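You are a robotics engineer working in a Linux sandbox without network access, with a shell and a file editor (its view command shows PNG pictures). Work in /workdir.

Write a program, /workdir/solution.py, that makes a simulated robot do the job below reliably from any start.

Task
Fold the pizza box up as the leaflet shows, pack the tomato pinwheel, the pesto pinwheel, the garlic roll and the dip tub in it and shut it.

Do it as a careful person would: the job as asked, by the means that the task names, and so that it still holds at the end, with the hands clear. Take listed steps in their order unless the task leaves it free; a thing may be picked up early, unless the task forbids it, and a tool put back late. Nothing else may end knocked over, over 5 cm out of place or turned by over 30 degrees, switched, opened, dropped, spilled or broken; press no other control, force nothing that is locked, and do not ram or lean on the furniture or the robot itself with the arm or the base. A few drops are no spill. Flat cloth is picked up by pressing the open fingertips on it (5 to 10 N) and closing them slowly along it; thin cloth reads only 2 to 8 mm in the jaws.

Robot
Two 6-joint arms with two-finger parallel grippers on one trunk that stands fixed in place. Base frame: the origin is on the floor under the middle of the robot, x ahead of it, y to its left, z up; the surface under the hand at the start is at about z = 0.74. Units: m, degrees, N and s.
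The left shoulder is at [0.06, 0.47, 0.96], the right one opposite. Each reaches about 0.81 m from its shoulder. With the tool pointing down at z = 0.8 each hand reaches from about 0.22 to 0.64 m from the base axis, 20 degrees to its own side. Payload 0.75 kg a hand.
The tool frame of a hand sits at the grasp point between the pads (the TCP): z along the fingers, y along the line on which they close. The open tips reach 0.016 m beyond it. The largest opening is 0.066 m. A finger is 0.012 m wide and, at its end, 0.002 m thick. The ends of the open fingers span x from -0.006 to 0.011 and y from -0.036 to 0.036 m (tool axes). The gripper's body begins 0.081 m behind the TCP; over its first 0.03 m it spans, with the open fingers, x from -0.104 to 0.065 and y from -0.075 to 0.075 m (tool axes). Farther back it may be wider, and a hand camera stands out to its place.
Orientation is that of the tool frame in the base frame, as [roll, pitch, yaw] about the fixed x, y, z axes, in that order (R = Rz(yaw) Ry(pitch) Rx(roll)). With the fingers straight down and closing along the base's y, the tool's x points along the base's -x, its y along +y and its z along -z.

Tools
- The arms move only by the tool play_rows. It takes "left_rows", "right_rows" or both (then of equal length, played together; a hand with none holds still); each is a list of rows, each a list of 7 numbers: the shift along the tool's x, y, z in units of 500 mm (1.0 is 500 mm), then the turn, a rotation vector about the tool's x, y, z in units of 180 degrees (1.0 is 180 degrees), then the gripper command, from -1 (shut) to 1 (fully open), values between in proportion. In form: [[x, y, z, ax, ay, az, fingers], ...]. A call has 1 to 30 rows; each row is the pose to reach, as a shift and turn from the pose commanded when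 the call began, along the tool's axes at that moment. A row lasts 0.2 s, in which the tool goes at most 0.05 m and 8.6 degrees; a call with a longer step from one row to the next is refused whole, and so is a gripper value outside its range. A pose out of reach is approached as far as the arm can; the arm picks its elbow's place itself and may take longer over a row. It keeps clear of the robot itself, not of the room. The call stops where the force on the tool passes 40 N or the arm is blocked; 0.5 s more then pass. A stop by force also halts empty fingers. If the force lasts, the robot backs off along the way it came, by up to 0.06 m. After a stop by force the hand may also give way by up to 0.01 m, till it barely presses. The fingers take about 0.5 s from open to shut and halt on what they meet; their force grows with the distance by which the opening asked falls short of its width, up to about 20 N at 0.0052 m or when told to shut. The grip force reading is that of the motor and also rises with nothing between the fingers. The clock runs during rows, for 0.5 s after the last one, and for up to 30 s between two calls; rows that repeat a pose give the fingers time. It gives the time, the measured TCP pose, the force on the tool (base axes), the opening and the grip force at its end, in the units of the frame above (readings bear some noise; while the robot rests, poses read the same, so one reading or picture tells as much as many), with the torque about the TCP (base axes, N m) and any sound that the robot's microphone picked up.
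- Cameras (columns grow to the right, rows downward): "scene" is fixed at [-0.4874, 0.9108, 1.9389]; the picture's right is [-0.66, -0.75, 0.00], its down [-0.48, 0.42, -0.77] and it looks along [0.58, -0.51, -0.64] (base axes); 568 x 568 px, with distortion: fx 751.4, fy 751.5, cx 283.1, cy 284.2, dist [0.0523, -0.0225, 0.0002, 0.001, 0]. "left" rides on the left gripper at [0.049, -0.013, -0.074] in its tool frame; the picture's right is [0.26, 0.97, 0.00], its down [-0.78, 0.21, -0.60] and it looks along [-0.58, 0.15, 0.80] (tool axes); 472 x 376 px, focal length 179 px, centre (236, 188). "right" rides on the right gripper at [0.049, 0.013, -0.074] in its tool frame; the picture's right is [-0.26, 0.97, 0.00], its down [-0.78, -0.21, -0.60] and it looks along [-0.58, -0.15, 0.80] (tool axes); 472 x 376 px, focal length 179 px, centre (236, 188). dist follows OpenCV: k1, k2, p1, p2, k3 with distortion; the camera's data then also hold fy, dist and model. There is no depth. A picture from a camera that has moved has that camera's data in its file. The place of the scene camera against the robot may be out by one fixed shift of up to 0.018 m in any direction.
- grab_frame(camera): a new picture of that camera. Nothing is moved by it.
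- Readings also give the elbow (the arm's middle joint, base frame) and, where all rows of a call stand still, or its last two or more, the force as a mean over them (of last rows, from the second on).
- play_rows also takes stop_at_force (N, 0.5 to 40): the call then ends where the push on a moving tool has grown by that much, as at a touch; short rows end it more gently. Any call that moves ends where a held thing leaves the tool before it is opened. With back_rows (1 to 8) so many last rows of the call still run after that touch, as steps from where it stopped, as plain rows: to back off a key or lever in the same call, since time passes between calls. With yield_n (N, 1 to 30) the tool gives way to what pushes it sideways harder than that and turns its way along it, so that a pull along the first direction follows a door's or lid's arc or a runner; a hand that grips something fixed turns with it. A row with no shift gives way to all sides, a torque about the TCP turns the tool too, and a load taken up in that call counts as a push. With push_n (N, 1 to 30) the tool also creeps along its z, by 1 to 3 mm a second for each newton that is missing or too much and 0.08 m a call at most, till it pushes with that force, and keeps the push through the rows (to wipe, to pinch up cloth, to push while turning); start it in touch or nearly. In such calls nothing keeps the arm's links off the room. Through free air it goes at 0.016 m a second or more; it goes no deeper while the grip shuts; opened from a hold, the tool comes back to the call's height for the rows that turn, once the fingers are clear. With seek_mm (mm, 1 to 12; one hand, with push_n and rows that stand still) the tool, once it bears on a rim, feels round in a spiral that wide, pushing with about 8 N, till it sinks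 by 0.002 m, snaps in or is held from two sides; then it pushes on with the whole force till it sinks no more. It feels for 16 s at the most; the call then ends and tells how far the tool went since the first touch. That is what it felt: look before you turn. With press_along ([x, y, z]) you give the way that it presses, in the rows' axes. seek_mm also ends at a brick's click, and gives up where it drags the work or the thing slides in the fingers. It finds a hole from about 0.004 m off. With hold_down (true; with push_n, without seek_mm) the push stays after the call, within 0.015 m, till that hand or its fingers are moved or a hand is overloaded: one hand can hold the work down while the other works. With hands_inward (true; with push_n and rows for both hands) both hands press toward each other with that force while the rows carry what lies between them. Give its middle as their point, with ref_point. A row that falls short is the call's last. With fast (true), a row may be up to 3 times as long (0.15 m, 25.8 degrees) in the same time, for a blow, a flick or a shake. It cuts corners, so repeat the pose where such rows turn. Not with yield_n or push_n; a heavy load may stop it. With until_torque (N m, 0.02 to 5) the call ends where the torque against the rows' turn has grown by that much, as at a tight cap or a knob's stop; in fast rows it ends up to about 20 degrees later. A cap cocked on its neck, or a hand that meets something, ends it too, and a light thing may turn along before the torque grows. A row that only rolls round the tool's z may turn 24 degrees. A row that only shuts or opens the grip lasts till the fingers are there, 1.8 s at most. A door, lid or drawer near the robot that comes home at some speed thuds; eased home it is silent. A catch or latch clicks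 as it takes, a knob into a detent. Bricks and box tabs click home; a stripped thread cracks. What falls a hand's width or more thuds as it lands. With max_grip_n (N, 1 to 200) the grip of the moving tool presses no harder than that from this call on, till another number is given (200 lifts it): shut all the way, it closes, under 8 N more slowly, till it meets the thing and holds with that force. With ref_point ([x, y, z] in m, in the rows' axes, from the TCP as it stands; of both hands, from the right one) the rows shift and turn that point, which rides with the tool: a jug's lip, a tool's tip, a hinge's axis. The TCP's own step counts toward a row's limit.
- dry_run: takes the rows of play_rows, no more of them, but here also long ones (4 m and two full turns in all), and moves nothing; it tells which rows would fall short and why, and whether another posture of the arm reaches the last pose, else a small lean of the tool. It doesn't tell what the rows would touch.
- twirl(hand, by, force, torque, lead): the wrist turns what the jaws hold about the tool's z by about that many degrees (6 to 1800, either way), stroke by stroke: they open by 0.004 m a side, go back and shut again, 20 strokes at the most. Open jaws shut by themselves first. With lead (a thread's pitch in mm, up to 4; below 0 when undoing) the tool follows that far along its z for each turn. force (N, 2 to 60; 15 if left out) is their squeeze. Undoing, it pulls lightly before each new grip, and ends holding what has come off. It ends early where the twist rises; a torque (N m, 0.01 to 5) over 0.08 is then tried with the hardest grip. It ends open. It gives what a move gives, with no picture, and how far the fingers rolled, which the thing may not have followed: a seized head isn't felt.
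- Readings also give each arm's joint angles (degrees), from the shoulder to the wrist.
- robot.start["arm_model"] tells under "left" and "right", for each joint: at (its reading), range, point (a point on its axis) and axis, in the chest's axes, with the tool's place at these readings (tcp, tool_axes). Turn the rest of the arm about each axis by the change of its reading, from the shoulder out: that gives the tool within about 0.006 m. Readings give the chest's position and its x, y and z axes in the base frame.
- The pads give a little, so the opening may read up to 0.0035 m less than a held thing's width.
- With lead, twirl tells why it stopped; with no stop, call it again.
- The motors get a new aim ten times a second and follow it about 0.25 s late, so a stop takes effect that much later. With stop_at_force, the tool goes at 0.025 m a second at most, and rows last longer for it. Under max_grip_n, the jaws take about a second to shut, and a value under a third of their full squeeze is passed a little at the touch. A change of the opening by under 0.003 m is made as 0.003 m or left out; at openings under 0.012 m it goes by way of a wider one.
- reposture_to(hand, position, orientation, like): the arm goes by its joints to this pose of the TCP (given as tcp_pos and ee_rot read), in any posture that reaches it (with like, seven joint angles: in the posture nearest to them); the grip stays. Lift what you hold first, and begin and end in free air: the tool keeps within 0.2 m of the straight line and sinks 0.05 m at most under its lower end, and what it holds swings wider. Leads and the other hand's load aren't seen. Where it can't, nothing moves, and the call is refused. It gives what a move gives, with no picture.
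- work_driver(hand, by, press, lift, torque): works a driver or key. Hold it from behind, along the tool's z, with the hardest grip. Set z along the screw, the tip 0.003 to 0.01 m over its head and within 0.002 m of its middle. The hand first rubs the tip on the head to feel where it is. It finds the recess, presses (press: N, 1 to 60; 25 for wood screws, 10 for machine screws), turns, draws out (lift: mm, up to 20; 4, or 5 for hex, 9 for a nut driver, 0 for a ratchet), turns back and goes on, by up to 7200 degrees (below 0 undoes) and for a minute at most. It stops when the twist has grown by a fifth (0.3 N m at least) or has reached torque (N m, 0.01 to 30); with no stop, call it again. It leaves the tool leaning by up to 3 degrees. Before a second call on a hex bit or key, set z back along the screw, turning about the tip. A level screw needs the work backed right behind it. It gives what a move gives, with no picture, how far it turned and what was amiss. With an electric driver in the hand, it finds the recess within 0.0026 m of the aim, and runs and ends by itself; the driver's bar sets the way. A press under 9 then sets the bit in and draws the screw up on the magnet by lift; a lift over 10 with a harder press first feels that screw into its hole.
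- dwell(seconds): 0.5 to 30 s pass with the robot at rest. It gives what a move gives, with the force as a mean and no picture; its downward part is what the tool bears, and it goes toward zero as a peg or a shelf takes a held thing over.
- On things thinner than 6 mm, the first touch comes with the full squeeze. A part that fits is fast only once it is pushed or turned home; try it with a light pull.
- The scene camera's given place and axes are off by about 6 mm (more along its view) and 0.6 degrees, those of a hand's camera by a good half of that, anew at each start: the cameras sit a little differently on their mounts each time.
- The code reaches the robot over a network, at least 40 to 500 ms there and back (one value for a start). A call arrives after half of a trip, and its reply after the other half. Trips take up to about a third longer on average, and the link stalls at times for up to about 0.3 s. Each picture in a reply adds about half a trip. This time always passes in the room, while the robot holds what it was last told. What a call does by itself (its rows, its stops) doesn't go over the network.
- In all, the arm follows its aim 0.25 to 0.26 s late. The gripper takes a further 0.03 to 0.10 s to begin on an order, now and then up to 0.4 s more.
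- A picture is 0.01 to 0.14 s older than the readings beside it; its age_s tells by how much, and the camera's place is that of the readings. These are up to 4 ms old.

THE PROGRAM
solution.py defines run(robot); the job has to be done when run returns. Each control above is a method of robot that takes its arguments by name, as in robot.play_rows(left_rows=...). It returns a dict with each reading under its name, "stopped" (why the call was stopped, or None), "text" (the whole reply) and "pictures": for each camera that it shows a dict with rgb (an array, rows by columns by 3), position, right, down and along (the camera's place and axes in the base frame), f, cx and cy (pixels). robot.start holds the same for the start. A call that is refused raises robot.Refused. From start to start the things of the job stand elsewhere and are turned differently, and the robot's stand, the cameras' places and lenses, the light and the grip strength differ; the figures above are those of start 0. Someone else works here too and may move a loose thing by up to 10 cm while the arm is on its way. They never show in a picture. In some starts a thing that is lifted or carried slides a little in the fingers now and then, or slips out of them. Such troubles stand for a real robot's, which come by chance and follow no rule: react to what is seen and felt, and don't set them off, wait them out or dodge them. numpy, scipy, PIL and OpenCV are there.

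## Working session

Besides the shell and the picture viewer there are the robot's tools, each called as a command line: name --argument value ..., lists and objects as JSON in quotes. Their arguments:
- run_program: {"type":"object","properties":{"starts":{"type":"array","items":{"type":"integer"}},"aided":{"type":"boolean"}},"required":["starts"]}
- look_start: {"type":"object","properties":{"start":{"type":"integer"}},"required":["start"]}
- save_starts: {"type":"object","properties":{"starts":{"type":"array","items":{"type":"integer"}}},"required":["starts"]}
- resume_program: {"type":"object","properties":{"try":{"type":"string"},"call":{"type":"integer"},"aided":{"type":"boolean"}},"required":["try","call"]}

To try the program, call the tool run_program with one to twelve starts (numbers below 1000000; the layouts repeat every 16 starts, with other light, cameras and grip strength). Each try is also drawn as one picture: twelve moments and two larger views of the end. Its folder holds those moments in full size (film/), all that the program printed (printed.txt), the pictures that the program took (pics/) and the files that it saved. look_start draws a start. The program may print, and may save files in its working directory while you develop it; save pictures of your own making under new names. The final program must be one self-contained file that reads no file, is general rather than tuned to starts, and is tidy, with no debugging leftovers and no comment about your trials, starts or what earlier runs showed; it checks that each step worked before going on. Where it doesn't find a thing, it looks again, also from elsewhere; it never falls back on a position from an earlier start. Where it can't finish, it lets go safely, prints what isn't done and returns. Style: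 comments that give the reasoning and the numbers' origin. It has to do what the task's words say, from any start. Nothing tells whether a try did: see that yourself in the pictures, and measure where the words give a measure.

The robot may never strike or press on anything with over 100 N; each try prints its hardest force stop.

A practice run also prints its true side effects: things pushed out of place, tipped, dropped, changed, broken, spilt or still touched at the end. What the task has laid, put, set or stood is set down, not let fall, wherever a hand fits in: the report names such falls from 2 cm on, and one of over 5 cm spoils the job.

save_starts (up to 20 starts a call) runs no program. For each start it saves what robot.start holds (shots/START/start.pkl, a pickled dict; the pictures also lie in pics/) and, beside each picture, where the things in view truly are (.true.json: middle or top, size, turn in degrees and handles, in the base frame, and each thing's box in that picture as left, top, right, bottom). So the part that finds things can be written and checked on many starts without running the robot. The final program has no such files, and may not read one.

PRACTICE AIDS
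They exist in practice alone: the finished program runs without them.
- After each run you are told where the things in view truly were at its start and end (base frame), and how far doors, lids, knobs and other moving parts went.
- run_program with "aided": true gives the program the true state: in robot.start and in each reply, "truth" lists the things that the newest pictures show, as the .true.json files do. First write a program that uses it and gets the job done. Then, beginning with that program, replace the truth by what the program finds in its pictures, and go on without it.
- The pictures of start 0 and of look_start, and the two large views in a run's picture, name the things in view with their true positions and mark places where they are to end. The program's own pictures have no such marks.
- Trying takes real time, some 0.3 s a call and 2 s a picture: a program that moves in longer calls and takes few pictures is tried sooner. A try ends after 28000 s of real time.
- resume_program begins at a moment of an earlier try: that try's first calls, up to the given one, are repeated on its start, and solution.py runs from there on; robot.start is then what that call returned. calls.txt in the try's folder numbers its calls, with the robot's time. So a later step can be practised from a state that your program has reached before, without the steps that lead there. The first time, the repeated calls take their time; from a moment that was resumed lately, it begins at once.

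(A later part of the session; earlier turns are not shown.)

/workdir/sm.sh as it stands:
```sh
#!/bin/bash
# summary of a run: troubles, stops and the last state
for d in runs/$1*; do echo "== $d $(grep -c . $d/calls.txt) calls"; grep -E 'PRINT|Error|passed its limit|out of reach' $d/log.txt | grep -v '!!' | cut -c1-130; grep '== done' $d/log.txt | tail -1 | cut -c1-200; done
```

run_program --starts '[17,19,32,34,36,37]' --aided true

```text
start 17: the program ran to its end; ended at 482 s after 223 calls; force stops 0; side effects: pizza box left side is still touched; picture: runs/055_start17/film.png
truly, at the start (base frame, m): pizza box middle [0.445, -0.038, 0.741], turned 170.0 degrees; tomato pinwheel middle [0.37, 0.253, 0.764], turned -40.0 degrees; pizza box inside top [0.445, -0.04, 0.743], turned 170.0 degrees; pesto pinwheel middle [0.404, 0.334, 0.764], turned 90.0 degrees; garlic roll middle [0.483, 0.295, 0.767], turned -70.0 degrees; dip tub middle [0.515, 0.375, 0.767], turned -70.0 degrees; pizza box right side middle [0.341, -0.019, 0.741], turned to 0.0 degrees (shut 90.0, open 0.0); pizza box right back ear middle [0.321, -0.128, 0.741], turned to 0.0 degrees (shut 90.0, open 0.0); serving board middle [0.442, 0.314, 0.746], turned -70.0 degrees; pizza box right front ear middle [0.361, 0.092, 0.741], turned to -0.0 degrees (shut 90.0, open 0.0); pizza box back wall middle [0.425, -0.148, 0.741], turned to -0.0 degrees (shut 90.0, open 0.0); pizza box front wall middle [0.466, 0.072, 0.741], turned to -0.0 degrees (shut 90.0, open 0.0); pizza box wall top middle [0.471, 0.1, 0.741], turned to -0.0 degrees (shut 90.0, open 0.0); pizza box left side middle [0.55, -0.058, 0.741], turned to 0.0 degrees (shut 90.0, open 0.0); pizza box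 right lid wing middle [0.31, -0.239, 0.741], turned to 0.0 degrees (shut 90.0, open 0.0); pizza box inner wall middle [0.476, 0.127, 0.741], turned to 0.0 degrees (shut 90.0, open 0.0)
truly, at the end (base frame, m): pizza box middle [0.383, -0.088, 0.743], turned -165.0 degrees; tomato pinwheel middle [0.37, 0.253, 0.764], turned -40.0 degrees; pizza box inside top [0.383, -0.09, 0.744], turned -165.0 degrees; pesto pinwheel middle [0.404, 0.334, 0.764], turned 90.0 degrees; garlic roll middle [0.483, 0.295, 0.767], turned -70.0 degrees; dip tub middle [0.515, 0.375, 0.767], turned -70.0 degrees; pizza box left side middle [0.462, -0.067, 0.768], turned to 90.3 degrees (shut 90.0, open 0.0); pizza box left back ear middle [0.455, -0.153, 0.768], turned to 93.2 degrees (shut 90.0, open 0.0); pizza box wall top middle [0.362, -0.007, 0.792], turned to 80.2 degrees (shut 90.0, open 0.0); pizza box left front ear middle [0.412, 0.006, 0.766], turned to 89.6 degrees (shut 90.0, open 0.0); pizza box inner wall middle [0.363, -0.011, 0.768], turned to 98.9 degrees (shut 90.0, open 0.0); pizza box front wall middle [0.361, -0.004, 0.767], turned to 89.5 degrees (shut 90.0, open 0.0); pizza box back wall middle [0.411, -0.196, 0.744], turned to -0.9 degrees (shut 90.0, open 0.0); pizza box right front ear middle [0.311, -0.02, 0.767], turned to 89.6 degrees (shut 90.0, open 0.0); pizza box right back ear middle [0.351, -0.181, 0.769], turned to 93.0 degrees (shut 90.0, open 0.0); pizza box right side middle [0.304, -0.109, 0.768], turned to 88.8 degrees (shut 90.0, open 0.0)
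truly, parts that move: pizza box right side turns from 90 (shut) to 0 (open) degrees: 0 at the start, -2.1 to 143.6 on the way, 88.8 at the end; pizza box right back ear turns from 90 (shut) to 0 (open) degrees: 0 at the start, -18.7 to 172 on the way, 93 at the end; pizza box right front ear turns from 90 (shut) to 0 (open) degrees: -0 at the start, -18.7 to 155.8 on the way, 89.6 at the end; pizza box back wall turns from 90 (shut) to 0 (open) degrees: -0 at the start, -1.3 to 4 on the way, -0.9 at the end; pizza box front wall turns from 90 (shut) to 0 (open) degrees: -0 at the start, -0 to 90.6 on the way, 89.5 at the end; pizza box wall top turns from 90 (shut) to 0 (open) degrees: -0 at the start, -0 to 97.2 on the way, 80.2 at the end; pizza box left side turns from 90 (shut) to 0 (open) degrees: 0 at the start, 0 to 139.3 on the way, 90.3 at the end; pizza box right lid wing turns from 90 (shut) to 0 (open) degrees: 0 at the start, 0 to 0.6 on the way, 0.6 at the end
CRASH

start 19: the program ran to its end; ended at 450 s after 219 calls; force stops 0; side effects: pizza box left side is still touched; picture: runs/055_start19/film.png
truly, at the start (base frame, m): pizza box middle [0.412, -0.002, 0.741], turned 151.0 degrees; tomato pinwheel middle [0.387, 0.252, 0.764], turned -62.0 degrees; pizza box inside top [0.411, -0.003, 0.743], turned 151.0 degrees; pesto pinwheel middle [0.449, 0.314, 0.764], turned 68.0 degrees; garlic roll middle [0.507, 0.248, 0.767], turned -92.0 degrees; dip tub middle [0.567, 0.31, 0.767], turned -92.0 degrees; pizza box right side middle [0.319, 0.051, 0.741], turned to -0.0 degrees (shut 90.0, open 0.0); pizza box right back ear middle [0.265, -0.047, 0.741], turned to 0.0 degrees (shut 90.0, open 0.0); pizza box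 back wall middle [0.357, -0.099, 0.741], turned to -0.0 degrees (shut 90.0, open 0.0); serving board middle [0.476, 0.281, 0.746], turned -92.0 degrees; pizza box front wall middle [0.467, 0.096, 0.741], turned to -0.0 degrees (shut 90.0, open 0.0); pizza box right front ear middle [0.374, 0.149, 0.741], turned to -0.0 degrees (shut 90.0, open 0.0); pizza box left side middle [0.505, -0.054, 0.741], turned to -0.0 degrees (shut 90.0, open 0.0); pizza box wall top middle [0.48, 0.121, 0.741], turned to -0.0 degrees (shut 90.0, open 0.0); pizza box left back ear middle [0.45, -0.151, 0.741], turned to 0.0 degrees (shut 90.0, open 0.0); pizza box lid middle [0.305, -0.192, 0.741], turned to -0.0 degrees (shut 90.0, open 0.0)
truly, at the end (base frame, m): pizza box middle [0.384, -0.088, 0.742], turned -165.0 degrees; tomato pinwheel middle [0.387, 0.252, 0.764], turned -62.0 degrees; pizza box inside top [0.385, -0.09, 0.743], turned -165.0 degrees; pesto pinwheel middle [0.449, 0.314, 0.764], turned 68.0 degrees; garlic roll middle [0.507, 0.248, 0.767], turned -92.0 degrees; dip tub middle [0.567, 0.31, 0.767], turned -92.0 degrees; pizza box left side middle [0.463, -0.067, 0.767], turned to 89.6 degrees (shut 90.0, open 0.0); pizza box left back ear middle [0.457, -0.153, 0.767], turned to 92.7 degrees (shut 90.0, open 0.0); pizza box wall top middle [0.363, -0.008, 0.792], turned to 80.0 degrees (shut 90.0, open 0.0); pizza box left front ear middle [0.413, 0.006, 0.767], turned to 89.6 degrees (shut 90.0, open 0.0); pizza box inner wall middle [0.364, -0.011, 0.768], turned to 99.0 degrees (shut 90.0, open 0.0); pizza box front wall middle [0.362, -0.004, 0.767], turned to 89.5 degrees (shut 90.0, open 0.0); pizza box back wall middle [0.413, -0.196, 0.742], turned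 to -0.1 degrees (shut 90.0, open 0.0); pizza box right front ear middle [0.312, -0.021, 0.767], turned to 89.6 degrees (shut 90.0, open 0.0); pizza box right back ear middle [0.353, -0.181, 0.767], turned to 92.7 degrees (shut 90.0, open 0.0); pizza box right side middle [0.305, -0.11, 0.767], turned to 88.8 degrees (shut 90.0, open 0.0)
truly, parts that move: pizza box right side turns from 90 (shut) to 0 (open) degrees: -0 at the start, -3.4 to 142.7 on the way, 88.8 at the end; pizza box right back ear turns from 90 (shut) to 0 (open) degrees: 0 at the start, -17.4 to 172 on the way, 92.7 at the end; pizza box back wall turns from 90 (shut) to 0 (open) degrees: -0 at the start, -0.6 to 3.3 on the way, -0.1 at the end; pizza box front wall turns from 90 (shut) to 0 (open) degrees: -0 at the start, -0 to 90.6 on the way, 89.5 at the end; pizza box right front ear turns from 90 (shut) to 0 (open) degrees: -0 at the start, -17.4 to 155.4 on the way, 89.6 at the end; pizza box left side turns from 90 (shut) to 0 (open) degrees: -0 at the start, -0 to 139.4 on the way, 89.6 at the end; pizza box wall top turns from 90 (shut) to 0 (open) degrees: -0 at the start, -0 to 97.4 on the way, 80 at the end; pizza box left back ear turns from 90 (shut) to 0 (open) degrees: 0 at the start, -9.8 to 172 on the way, 92.7 at the end
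CRASH

start 32: the program ran to its end; ended at 441 s after 207 calls; force stops 0; side effects: pizza box left side is still touched; picture: runs/055_start32/film.png
truly, at the start (base frame, m): pizza box middle [0.477, -0.007, 0.741], turned -158.0 degrees; tomato pinwheel middle [0.357, 0.265, 0.764], turned -60.0 degrees; pizza box inside top [0.478, -0.008, 0.743], turned -158.0 degrees; pesto pinwheel middle [0.417, 0.329, 0.764], turned 70.0 degrees; garlic roll middle [0.477, 0.265, 0.767], turned -90.0 degrees; dip tub middle [0.535, 0.33, 0.767], turned -90.0 degrees; serving board middle [0.445, 0.297, 0.746], turned -90.0 degrees; pizza box right front ear middle [0.336, 0.057, 0.741], turned to -0.0 degrees (shut 90.0, open 0.0); pizza box right side middle [0.379, -0.047, 0.741], turned to 0.0 degrees (shut 90.0, open 0.0); pizza box front wall middle [0.435, 0.097, 0.741], turned to -0.0 degrees (shut 90.0, open 0.0); pizza box wall top middle [0.424, 0.123, 0.741], turned to -0.0 degrees (shut 90.0, open 0.0); pizza box right back ear middle [0.421, -0.15, 0.741], turned to 0.0 degrees (shut 90.0, open 0.0); pizza box inner wall middle [0.414, 0.149, 0.741], turned to 0.0 degrees (shut 90.0, open 0.0); pizza box left front ear middle [0.534, 0.138, 0.741], turned to -0.0 degrees (shut 90.0, open 0.0); pizza box back wall middle [0.52, -0.11, 0.741], turned to -0.0 degrees (shut 90.0, open 0.0); pizza box left side middle [0.576, 0.033, 0.741], turned to 0.0 degrees (shut 90.0, open 0.0)
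truly, at the end (base frame, m): pizza box middle [0.384, -0.085, 0.742], turned -165.0 degrees; tomato pinwheel middle [0.357, 0.265, 0.764], turned -60.0 degrees; pizza box inside top [0.385, -0.086, 0.744], turned -165.0 degrees; pesto pinwheel middle [0.417, 0.329, 0.764], turned 70.0 degrees; garlic roll middle [0.477, 0.265, 0.767], turned -90.0 degrees; dip tub middle [0.535, 0.33, 0.767], turned -90.0 degrees; pizza box left side middle [0.463, -0.064, 0.768], turned to 90.5 degrees (shut 90.0, open 0.0); pizza box left back ear middle [0.456, -0.15, 0.768], turned to 92.7 degrees (shut 90.0, open 0.0); pizza box wall top middle [0.363, -0.004, 0.792], turned to 79.2 degrees (shut 90.0, open 0.0); pizza box left front ear middle [0.413, 0.009, 0.766], turned to 89.6 degrees (shut 90.0, open 0.0); pizza box inner wall middle [0.364, -0.007, 0.768], turned to 99.8 degrees (shut 90.0, open 0.0); pizza box front wall middle [0.362, -0.001, 0.767], turned to 89.5 degrees (shut 90.0, open 0.0); pizza box back wall middle [0.412, -0.193, 0.743], turned to -0.8 degrees (shut 90.0, open 0.0); pizza box right front ear middle [0.312, -0.017, 0.767], turned to 89.6 degrees (shut 90.0, open 0.0); pizza box right back ear middle [0.353, -0.177, 0.769], turned to 92.7 degrees (shut 90.0, open 0.0); pizza box right side middle [0.305, -0.105, 0.768], turned to 88.8 degrees (shut 90.0, open 0.0)
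truly, parts that move: pizza box right front ear turns from 90 (shut) to 0 (open) degrees: -0 at the start, -15.7 to 146.7 on the way, 89.6 at the end; pizza box right side turns from 90 (shut) to 0 (open) degrees: 0 at the start, -3.9 to 142.4 on the way, 88.8 at the end; pizza box front wall turns from 90 (shut) to 0 (open) degrees: -0 at the start, -0 to 90.6 on the way, 89.5 at the end; pizza box wall top turns from 90 (shut) to 0 (open) degrees: -0 at the start, -0.1 to 97.1 on the way, 79.2 at the end; pizza box right back ear turns from 90 (shut) to 0 (open) degrees: 0 at the start, -15.6 to 172 on the way, 92.7 at the end; pizza box inner wall turns from 90 (shut) to 0 (open) degrees: 0 at the start, 0 to 112.5 on the way, 99.8 at the end; pizza box left front ear turns from 90 (shut) to 0 (open) degrees: -0 at the start, -8 to 144.3 on the way, 89.6 at the end; pizza box back wall turns from 90 (shut) to 0 (open) degrees: -0 at the start, -1.1 to 3 on the way, -0.8 at the end
CRASH

start 34: the program ran to its end; ended at 444 s after 197 calls; force stops 0; side effects: pizza box left side is still touched; picture: runs/055_start34/film.png
truly, at the start (base frame, m): pizza box middle [0.409, -0.041, 0.741], turned -171.0 degrees; tomato pinwheel middle [0.348, 0.283, 0.764], turned -73.0 degrees; pizza box inside top [0.409, -0.042, 0.743], turned -171.0 degrees; pesto pinwheel middle [0.42, 0.333, 0.764], turned 57.0 degrees; garlic roll middle [0.465, 0.257, 0.767], turned -103.0 degrees; dip tub middle [0.536, 0.307, 0.767], turned -103.0 degrees; pizza box right front ear middle [0.286, 0.053, 0.741], turned to -0.0 degrees (shut 90.0, open 0.0); pizza box right side middle [0.303, -0.058, 0.741], turned to 0.0 degrees (shut 90.0, open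 0.0); pizza box front wall middle [0.391, 0.07, 0.741], turned to -0.0 degrees (shut 90.0, open 0.0); pizza box wall top middle [0.386, 0.098, 0.741], turned to -0.0 degrees (shut 90.0, open 0.0); pizza box inner wall middle [0.382, 0.125, 0.741], turned to 0.0 degrees (shut 90.0, open 0.0); serving board middle [0.441, 0.295, 0.746], turned -103.0 degrees; pizza box right back ear middle [0.321, -0.167, 0.741], turned to 0.0 degrees (shut 90.0, open 0.0); pizza box back wall middle [0.426, -0.151, 0.741], turned to -0.0 degrees (shut 90.0, open 0.0); pizza box left front ear middle [0.496, 0.087, 0.741], turned to -0.0 degrees (shut 90.0, open 0.0); pizza box left side middle [0.514, -0.024, 0.741], turned to 0.0 degrees (shut 90.0, open 0.0)
truly, at the end (base frame, m): pizza box middle [0.379, -0.084, 0.742], turned -165.0 degrees; tomato pinwheel middle [0.348, 0.283, 0.764], turned -73.0 degrees; pizza box inside top [0.38, -0.086, 0.744], turned -165.0 degrees; pesto pinwheel middle [0.42, 0.333, 0.764], turned 57.0 degrees; garlic roll middle [0.465, 0.257, 0.767], turned -103.0 degrees; dip tub middle [0.536, 0.307, 0.767], turned -103.0 degrees; pizza box left side middle [0.458, -0.063, 0.767], turned to 90.0 degrees (shut 90.0, open 0.0); pizza box left back ear middle [0.452, -0.149, 0.768], turned to 93.1 degrees (shut 90.0, open 0.0); pizza box wall top middle [0.358, -0.003, 0.792], turned to 79.6 degrees (shut 90.0, open 0.0); pizza box left front ear middle [0.408, 0.01, 0.767], turned to 89.6 degrees (shut 90.0, open 0.0); pizza box inner wall middle [0.359, -0.007, 0.768], turned to 99.4 degrees (shut 90.0, open 0.0); pizza box front wall middle [0.357, 0.0, 0.767], turned to 89.5 degrees (shut 90.0, open 0.0); pizza box back wall middle [0.408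, -0.192, 0.743], turned to -0.7 degrees (shut 90.0, open 0.0); pizza box right front ear middle [0.307, -0.017, 0.767], turned to 89.6 degrees (shut 90.0, open 0.0); pizza box right side middle [0.3, -0.105, 0.767], turned to 88.8 degrees (shut 90.0, open 0.0); pizza box left lid wing middle [0.53, -0.273, 0.742], turned to 0.3 degrees (shut 90.0, open 0.0)
truly, parts that move: pizza box right front ear turns from 90 (shut) to 0 (open) degrees: -0 at the start, -20.6 to 155.6 on the way, 89.6 at the end; pizza box right side turns from 90 (shut) to 0 (open) degrees: 0 at the start, -4.7 to 144.4 on the way, 88.8 at the end; pizza box front wall turns from 90 (shut) to 0 (open) degrees: -0 at the start, -0 to 90.5 on the way, 89.5 at the end; pizza box wall top turns from 90 (shut) to 0 (open) degrees: -0 at the start, -0 to 97.6 on the way, 79.6 at the end; pizza box inner wall turns from 90 (shut) to 0 (open) degrees: 0 at the start, 0 to 113.2 on the way, 99.4 at the end; pizza box right back ear turns from 90 (shut) to 0 (open) degrees: 0 at the start, -20.6 to 172 on the way, 93.1 at the end; pizza box back wall turns from 90 (shut) to 0 (open) degrees: -0 at the start, -0.9 to 3.3 on the way, -0.7 at the end; pizza box left front ear turns from 90 (shut) to 0 (open) degrees: -0 at the start, -8.7 to 149.3 on the way, 89.6 at the end
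CRASH

start 36: the program ran to its end; ended at 468 s after 210 calls; force stops 0; side effects: pizza box left side is still touched; picture: runs/055_start36/film.png
truly, at the start (base frame, m): pizza box middle [0.476, -0.06, 0.741], turned -162.0 degrees; tomato pinwheel middle [0.427, 0.258, 0.764], turned -46.0 degrees; pizza box inside top [0.477, -0.062, 0.743], turned -162.0 degrees; pesto pinwheel middle [0.47, 0.335, 0.764], turned 84.0 degrees; garlic roll middle [0.543, 0.287, 0.767], turned -76.0 degrees; dip tub middle [0.584, 0.363, 0.767], turned -76.0 degrees; pizza box right front ear middle [0.34, 0.013, 0.741], turned to -0.0 degrees (shut 90.0, open 0.0); pizza box right side middle [0.375, -0.094, 0.741], turned to 0.0 degrees (shut 90.0, open 0.0); pizza box front wall middle [0.441, 0.046, 0.741], turned to -0.0 degrees (shut 90.0, open 0.0); pizza box wall top middle [0.432, 0.073, 0.741], turned to -0.0 degrees (shut 90.0, open 0.0); pizza box inner wall middle [0.424, 0.099, 0.741], turned to 0.0 degrees (shut 90.0, open 0.0); serving board middle [0.505, 0.31, 0.746], turned -76.0 degrees; pizza box right back ear middle [0.409, -0.199, 0.741], turned to 0.0 degrees (shut 90.0, open 0.0); pizza box left front ear middle [0.542, 0.08, 0.741], turned to -0.0 degrees (shut 90.0, open 0.0); pizza box back wall middle [0.511, -0.167, 0.741], turned to -0.0 degrees (shut 90.0, open 0.0); pizza box left side middle [0.577, -0.027, 0.741], turned to 0.0 degrees (shut 90.0, open 0.0)
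truly, at the end (base frame, m): pizza box middle [0.38, -0.09, 0.742], turned -166.0 degrees; tomato pinwheel middle [0.427, 0.258, 0.764], turned -46.0 degrees; pizza box inside top [0.381, -0.092, 0.743], turned -166.0 degrees; pesto pinwheel middle [0.47, 0.335, 0.764], turned 84.0 degrees; garlic roll middle [0.543, 0.287, 0.767], turned -76.0 degrees; dip tub middle [0.584, 0.363, 0.767], turned -76.0 degrees; pizza box left side middle [0.459, -0.07, 0.767], turned to 90.2 degrees (shut 90.0, open 0.0); pizza box left back ear middle [0.452, -0.156, 0.767], turned to 93.3 degrees (shut 90.0, open 0.0); pizza box wall top middle [0.36, -0.009, 0.792], turned to 80.3 degrees (shut 90.0, open 0.0); pizza box left front ear middle [0.411, 0.004, 0.766], turned to 89.6 degrees (shut 90.0, open 0.0); pizza box inner wall middle [0.361, -0.013, 0.768], turned to 98.7 degrees (shut 90.0, open 0.0); pizza box front wall middle [0.359, -0.006, 0.767], turned to 89.5 degrees (shut 90.0, open 0.0); pizza box right front ear middle [0.309, -0.022, 0.767], turned to 89.6 degrees (shut 90.0, open 0.0); pizza box back wall middle [0.408, -0.198, 0.742], turned to -0.2 degrees (shut 90.0, open 0.0); pizza box right back ear middle [0.348, -0.182, 0.767], turned to 93.0 degrees (shut 90.0, open 0.0); pizza box right side middle [0.301, -0.11, 0.767], turned to 88.7 degrees (shut 90.0, open 0.0)
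truly, parts that move: pizza box right front ear turns from 90 (shut) to 0 (open) degrees: -0 at the start, -19.7 to 155.3 on the way, 89.6 at the end; pizza box right side turns from 90 (shut) to 0 (open) degrees: 0 at the start, -2.6 to 143.7 on the way, 88.7 at the end; pizza box front wall turns from 90 (shut) to 0 (open) degrees: -0 at the start, -0 to 90.6 on the way, 89.5 at the end; pizza box wall top turns from 90 (shut) to 0 (open) degrees: -0 at the start, -0 to 95.8 on the way, 80.3 at the end; pizza box inner wall turns from 90 (shut) to 0 (open) degrees: 0 at the start, 0 to 109.2 on the way, 98.7 at the end; pizza box right back ear turns from 90 (shut) to 0 (open) degrees: 0 at the start, -19.6 to 172 on the way, 93 at the end; pizza box left front ear turns from 90 (shut) to 0 (open) degrees: -0 at the start, -10.2 to 146.5 on the way, 89.6 at the end; pizza box back wall turns from 90 (shut) to 0 (open) degrees: -0 at the start, -1.3 to 3.1 on the way, -0.2 at the end
CRASH

start 37: the program ran to its end; ended at 441 s after 206 calls; force stops 0; side effects: pizza box left side is still touched; picture: runs/055_start37/film.png
truly, at the start (base frame, m): pizza box middle [0.449, -0.02, 0.741], turned -170.0 degrees; tomato pinwheel middle [0.366, 0.259, 0.764], turned -57.0 degrees; pizza box inside top [0.449, -0.022, 0.743], turned -170.0 degrees; pesto pinwheel middle [0.423, 0.325, 0.764], turned 73.0 degrees; garlic roll middle [0.486, 0.264, 0.767], turned -87.0 degrees; dip tub middle [0.541, 0.331, 0.767], turned -87.0 degrees; pizza box right front ear middle [0.324, 0.071, 0.741], turned to -0.0 degrees (shut 90.0, open 0.0); pizza box right side middle [0.344, -0.039, 0.741], turned to 0.0 degrees (shut 90.0, open 0.0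); serving board middle [0.453, 0.295, 0.746], turned -87.0 degrees; pizza box front wall middle [0.429, 0.09, 0.741], turned to -0.0 degrees (shut 90.0, open 0.0); pizza box wall top middle [0.424, 0.118, 0.741], turned to -0.0 degrees (shut 90.0, open 0.0); pizza box right back ear middle [0.364, -0.149, 0.741], turned to 0.0 degrees (shut 90.0, open 0.0); pizza box inner wall middle [0.419, 0.145, 0.741], turned to 0.0 degrees (shut 90.0, open 0.0); pizza box back wall middle [0.469, -0.13, 0.741], turned to -0.0 degrees (shut 90.0, open 0.0); pizza box left front ear middle [0.534, 0.109, 0.741], turned to -0.0 degrees (shut 90.0, open 0.0); pizza box left side middle [0.554, -0.001, 0.741], turned to 0.0 degrees (shut 90.0, open 0.0)
truly, at the end (base frame, m): pizza box middle [0.386, -0.087, 0.742], turned -166.0 degrees; tomato pinwheel middle [0.366, 0.259, 0.764], turned -57.0 degrees; pizza box inside top [0.387, -0.089, 0.743], turned -166.0 degrees; pesto pinwheel middle [0.423, 0.325, 0.764], turned 73.0 degrees; garlic roll middle [0.486, 0.264, 0.767], turned -87.0 degrees; dip tub middle [0.541, 0.331, 0.767], turned -87.0 degrees; pizza box left side middle [0.465, -0.068, 0.767], turned to 90.0 degrees (shut 90.0, open 0.0); pizza box left back ear middle [0.458, -0.154, 0.767], turned to 93.2 degrees (shut 90.0, open 0.0); pizza box wall top middle [0.366, -0.006, 0.792], turned to 80.3 degrees (shut 90.0, open 0.0); pizza box left front ear middle [0.417, 0.006, 0.767], turned to 89.6 degrees (shut 90.0, open 0.0); pizza box inner wall middle [0.367, -0.01, 0.768], turned to 98.8 degrees (shut 90.0, open 0.0); pizza box front wall middle [0.366, -0.003, 0.767], turned to 89.5 degrees (shut 90.0, open 0.0); pizza box back wall middle [0.413, -0.196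, 0.742], turned to -0.1 degrees (shut 90.0, open 0.0); pizza box right front ear middle [0.315, -0.019, 0.767], turned to 89.6 degrees (shut 90.0, open 0.0); pizza box right side middle [0.307, -0.107, 0.767], turned to 88.7 degrees (shut 90.0, open 0.0); pizza box left lid wing middle [0.533, -0.279, 0.742], turned to 0.2 degrees (shut 90.0, open 0.0)
truly, parts that move: pizza box right front ear turns from 90 (shut) to 0 (open) degrees: -0 at the start, -21.5 to 148.7 on the way, 89.6 at the end; pizza box right side turns from 90 (shut) to 0 (open) degrees: 0 at the start, -4.6 to 144.3 on the way, 88.7 at the end; pizza box front wall turns from 90 (shut) to 0 (open) degrees: -0 at the start, -0 to 90.6 on the way, 89.5 at the end; pizza box wall top turns from 90 (shut) to 0 (open) degrees: -0 at the start, -0 to 98.1 on the way, 80.3 at the end; pizza box right back ear turns from 90 (shut) to 0 (open) degrees: 0 at the start, -21.4 to 172 on the way, 92.8 at the end; pizza box inner wall turns from 90 (shut) to 0 (open) degrees: 0 at the start, 0 to 111 on the way, 98.8 at the end; pizza box back wall turns from 90 (shut) to 0 (open) degrees: -0 at the start, -0.8 to 3.5 on the way, -0.1 at the end; pizza box left front ear turns from 90 (shut) to 0 (open) degrees: -0 at the start, -12.7 to 149.7 on the way, 89.6 at the end
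CRASH
```

```bash
cd /workdir; ./sm.sh 055
```

```text
== runs/055_start17 223 calls
TypeError: slice indices must be integers or None or have an __index__ method
[199] == done raising the front wall t 431.2 front=41 far=88 ffe=84 fbe=93 near=76 nfe=89 nbe=93
== runs/055_start19 219 calls
TypeError: slice indices must be integers or None or have an __index__ method
[203] == done raising the front wall t 416.7 front=40 far=88 ffe=84 fbe=93 near=77 nfe=82 nbe=93
== runs/055_start32 207 calls
TypeError: slice indices must be integers or None or have an __index__ method
[191] == done raising the front wall t 406.7 front=42 far=88 ffe=85 fbe=93 near=73 nfe=90 nbe=93
== runs/055_start34 197 calls
TypeError: slice indices must be integers or None or have an __index__ method
[179] == done raising the front wall t 404.2 front=41 far=88 ffe=85 fbe=93 near=76 nfe=83 nbe=93
== runs/055_start36 210 calls
TypeError: slice indices must be integers or None or have an __index__ method
[190] == done raising the front wall t 426.1 front=42 far=88 ffe=84 fbe=93 near=76 nfe=89 nbe=93
== runs/055_start37 206 calls
TypeError: slice indices must be integers or None or have an __index__ method
[190] == done raising the front wall t 406.2 front=42 far=88 ffe=85 fbe=93 near=77 nfe=80 nbe=93
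```

```bash
cd /workdir && ls && wc -l src/*.py && cat build.py && cat sm.sh lg.sh ed.py
```

```text
build.py
ed.py
ex.sh
lg.sh
lib.py
mont.py
off.py
old_exp
pics
runs
shots
sm.sh
solution.py
src
src_048
src_old
start0
t1.py
t2.py
t3.py
t4.py
t5.py
v
  151 src/a_math.py
  113 src/b_box.py
  296 src/c_est.py
   53 src/c_food.py
  271 src/d_move.py
   87 src/dev.py
  249 src/e_job.py
  580 src/f_job.py
 1800 total
#!/usr/bin/env python3
"""build.py final | build.py [stop=TITLE] [RUN CHECKPOINT]"""
import sys,glob,pickle,base64,zlib
s='\n\n'.join(open(f).read().strip('\n')+'\n' for f in sorted(glob.glob('src/[a-y]_*.py')))
args=[a for a in sys.argv[1:] if not a.startswith('stop=')]; stop=next((a[5:] for a in sys.argv if a.startswith('stop=')),None)
if args!=['final']:
    res=None
    if args:
        run=glob.glob(f'runs/{args[0]}*')[0]; ck=pickle.load(open(run+'/ck.pkl','rb'))
        name=next(k for k in ck if args[1] in k); n,st=ck[name]
        res=(n,base64.b64encode(zlib.compress(st)).decode(),name); print('resume',run,n,name)
    s+=f'RESUME={res!r}\nSTOP={stop!r}\n'+open('src/dev.py').read()
compile(s,'solution.py','exec'); open('solution.py','w').write(s)
#!/bin/bash
# summary of a run: troubles, stops and the last state
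for d in runs/$1*; do echo "== $d $(grep -c . $d/calls.txt) calls"; grep -E 'PRINT|Error|passed its limit|out of reach' $d/log.txt | grep -v '!!' | cut -c1-130; grep '== done' $d/log.txt | tail -1 | cut -c1-200; done
#!/bin/bash
# lg.sh run from to [width]
awk -F'[][]' -v a=$2 -v b=$3 '$2>=a && $2<=b' runs/$1*/log.txt | grep -v -E '^\[[0-9]+\] (park|lift|settle|anchor|withdraw|find_blank)[^=]*(=[^=]*=[^=]*)?$' | sed -e 's/ the commanded pose.*//' -e 's/ [0-9.]*s$//' -e 's/tomat=[^ ]* //; s/pesto=[^ ]* //; s/garli=[^ ]* //; s/dipt=[^ ]* //' | cut -c1-${4:-150}
def sub(f,a,b):
    f='/workdir/src/'+f; s=open(f).read(); assert s.count(a)==1,(f,s.count(a),a); open(f,'w').write(s.replace(a,b))
def cut(f,a,b,new):
    "replace from the start of a up to (not including) b"
    f='/workdir/src/'+f; s=open(f).read(); assert s.count(a)==1,(f,s.count(a),a); i=s.index(a); j=s.index(b,i+1); open(f,'w').write(s[:i]+new+s[j:])
```

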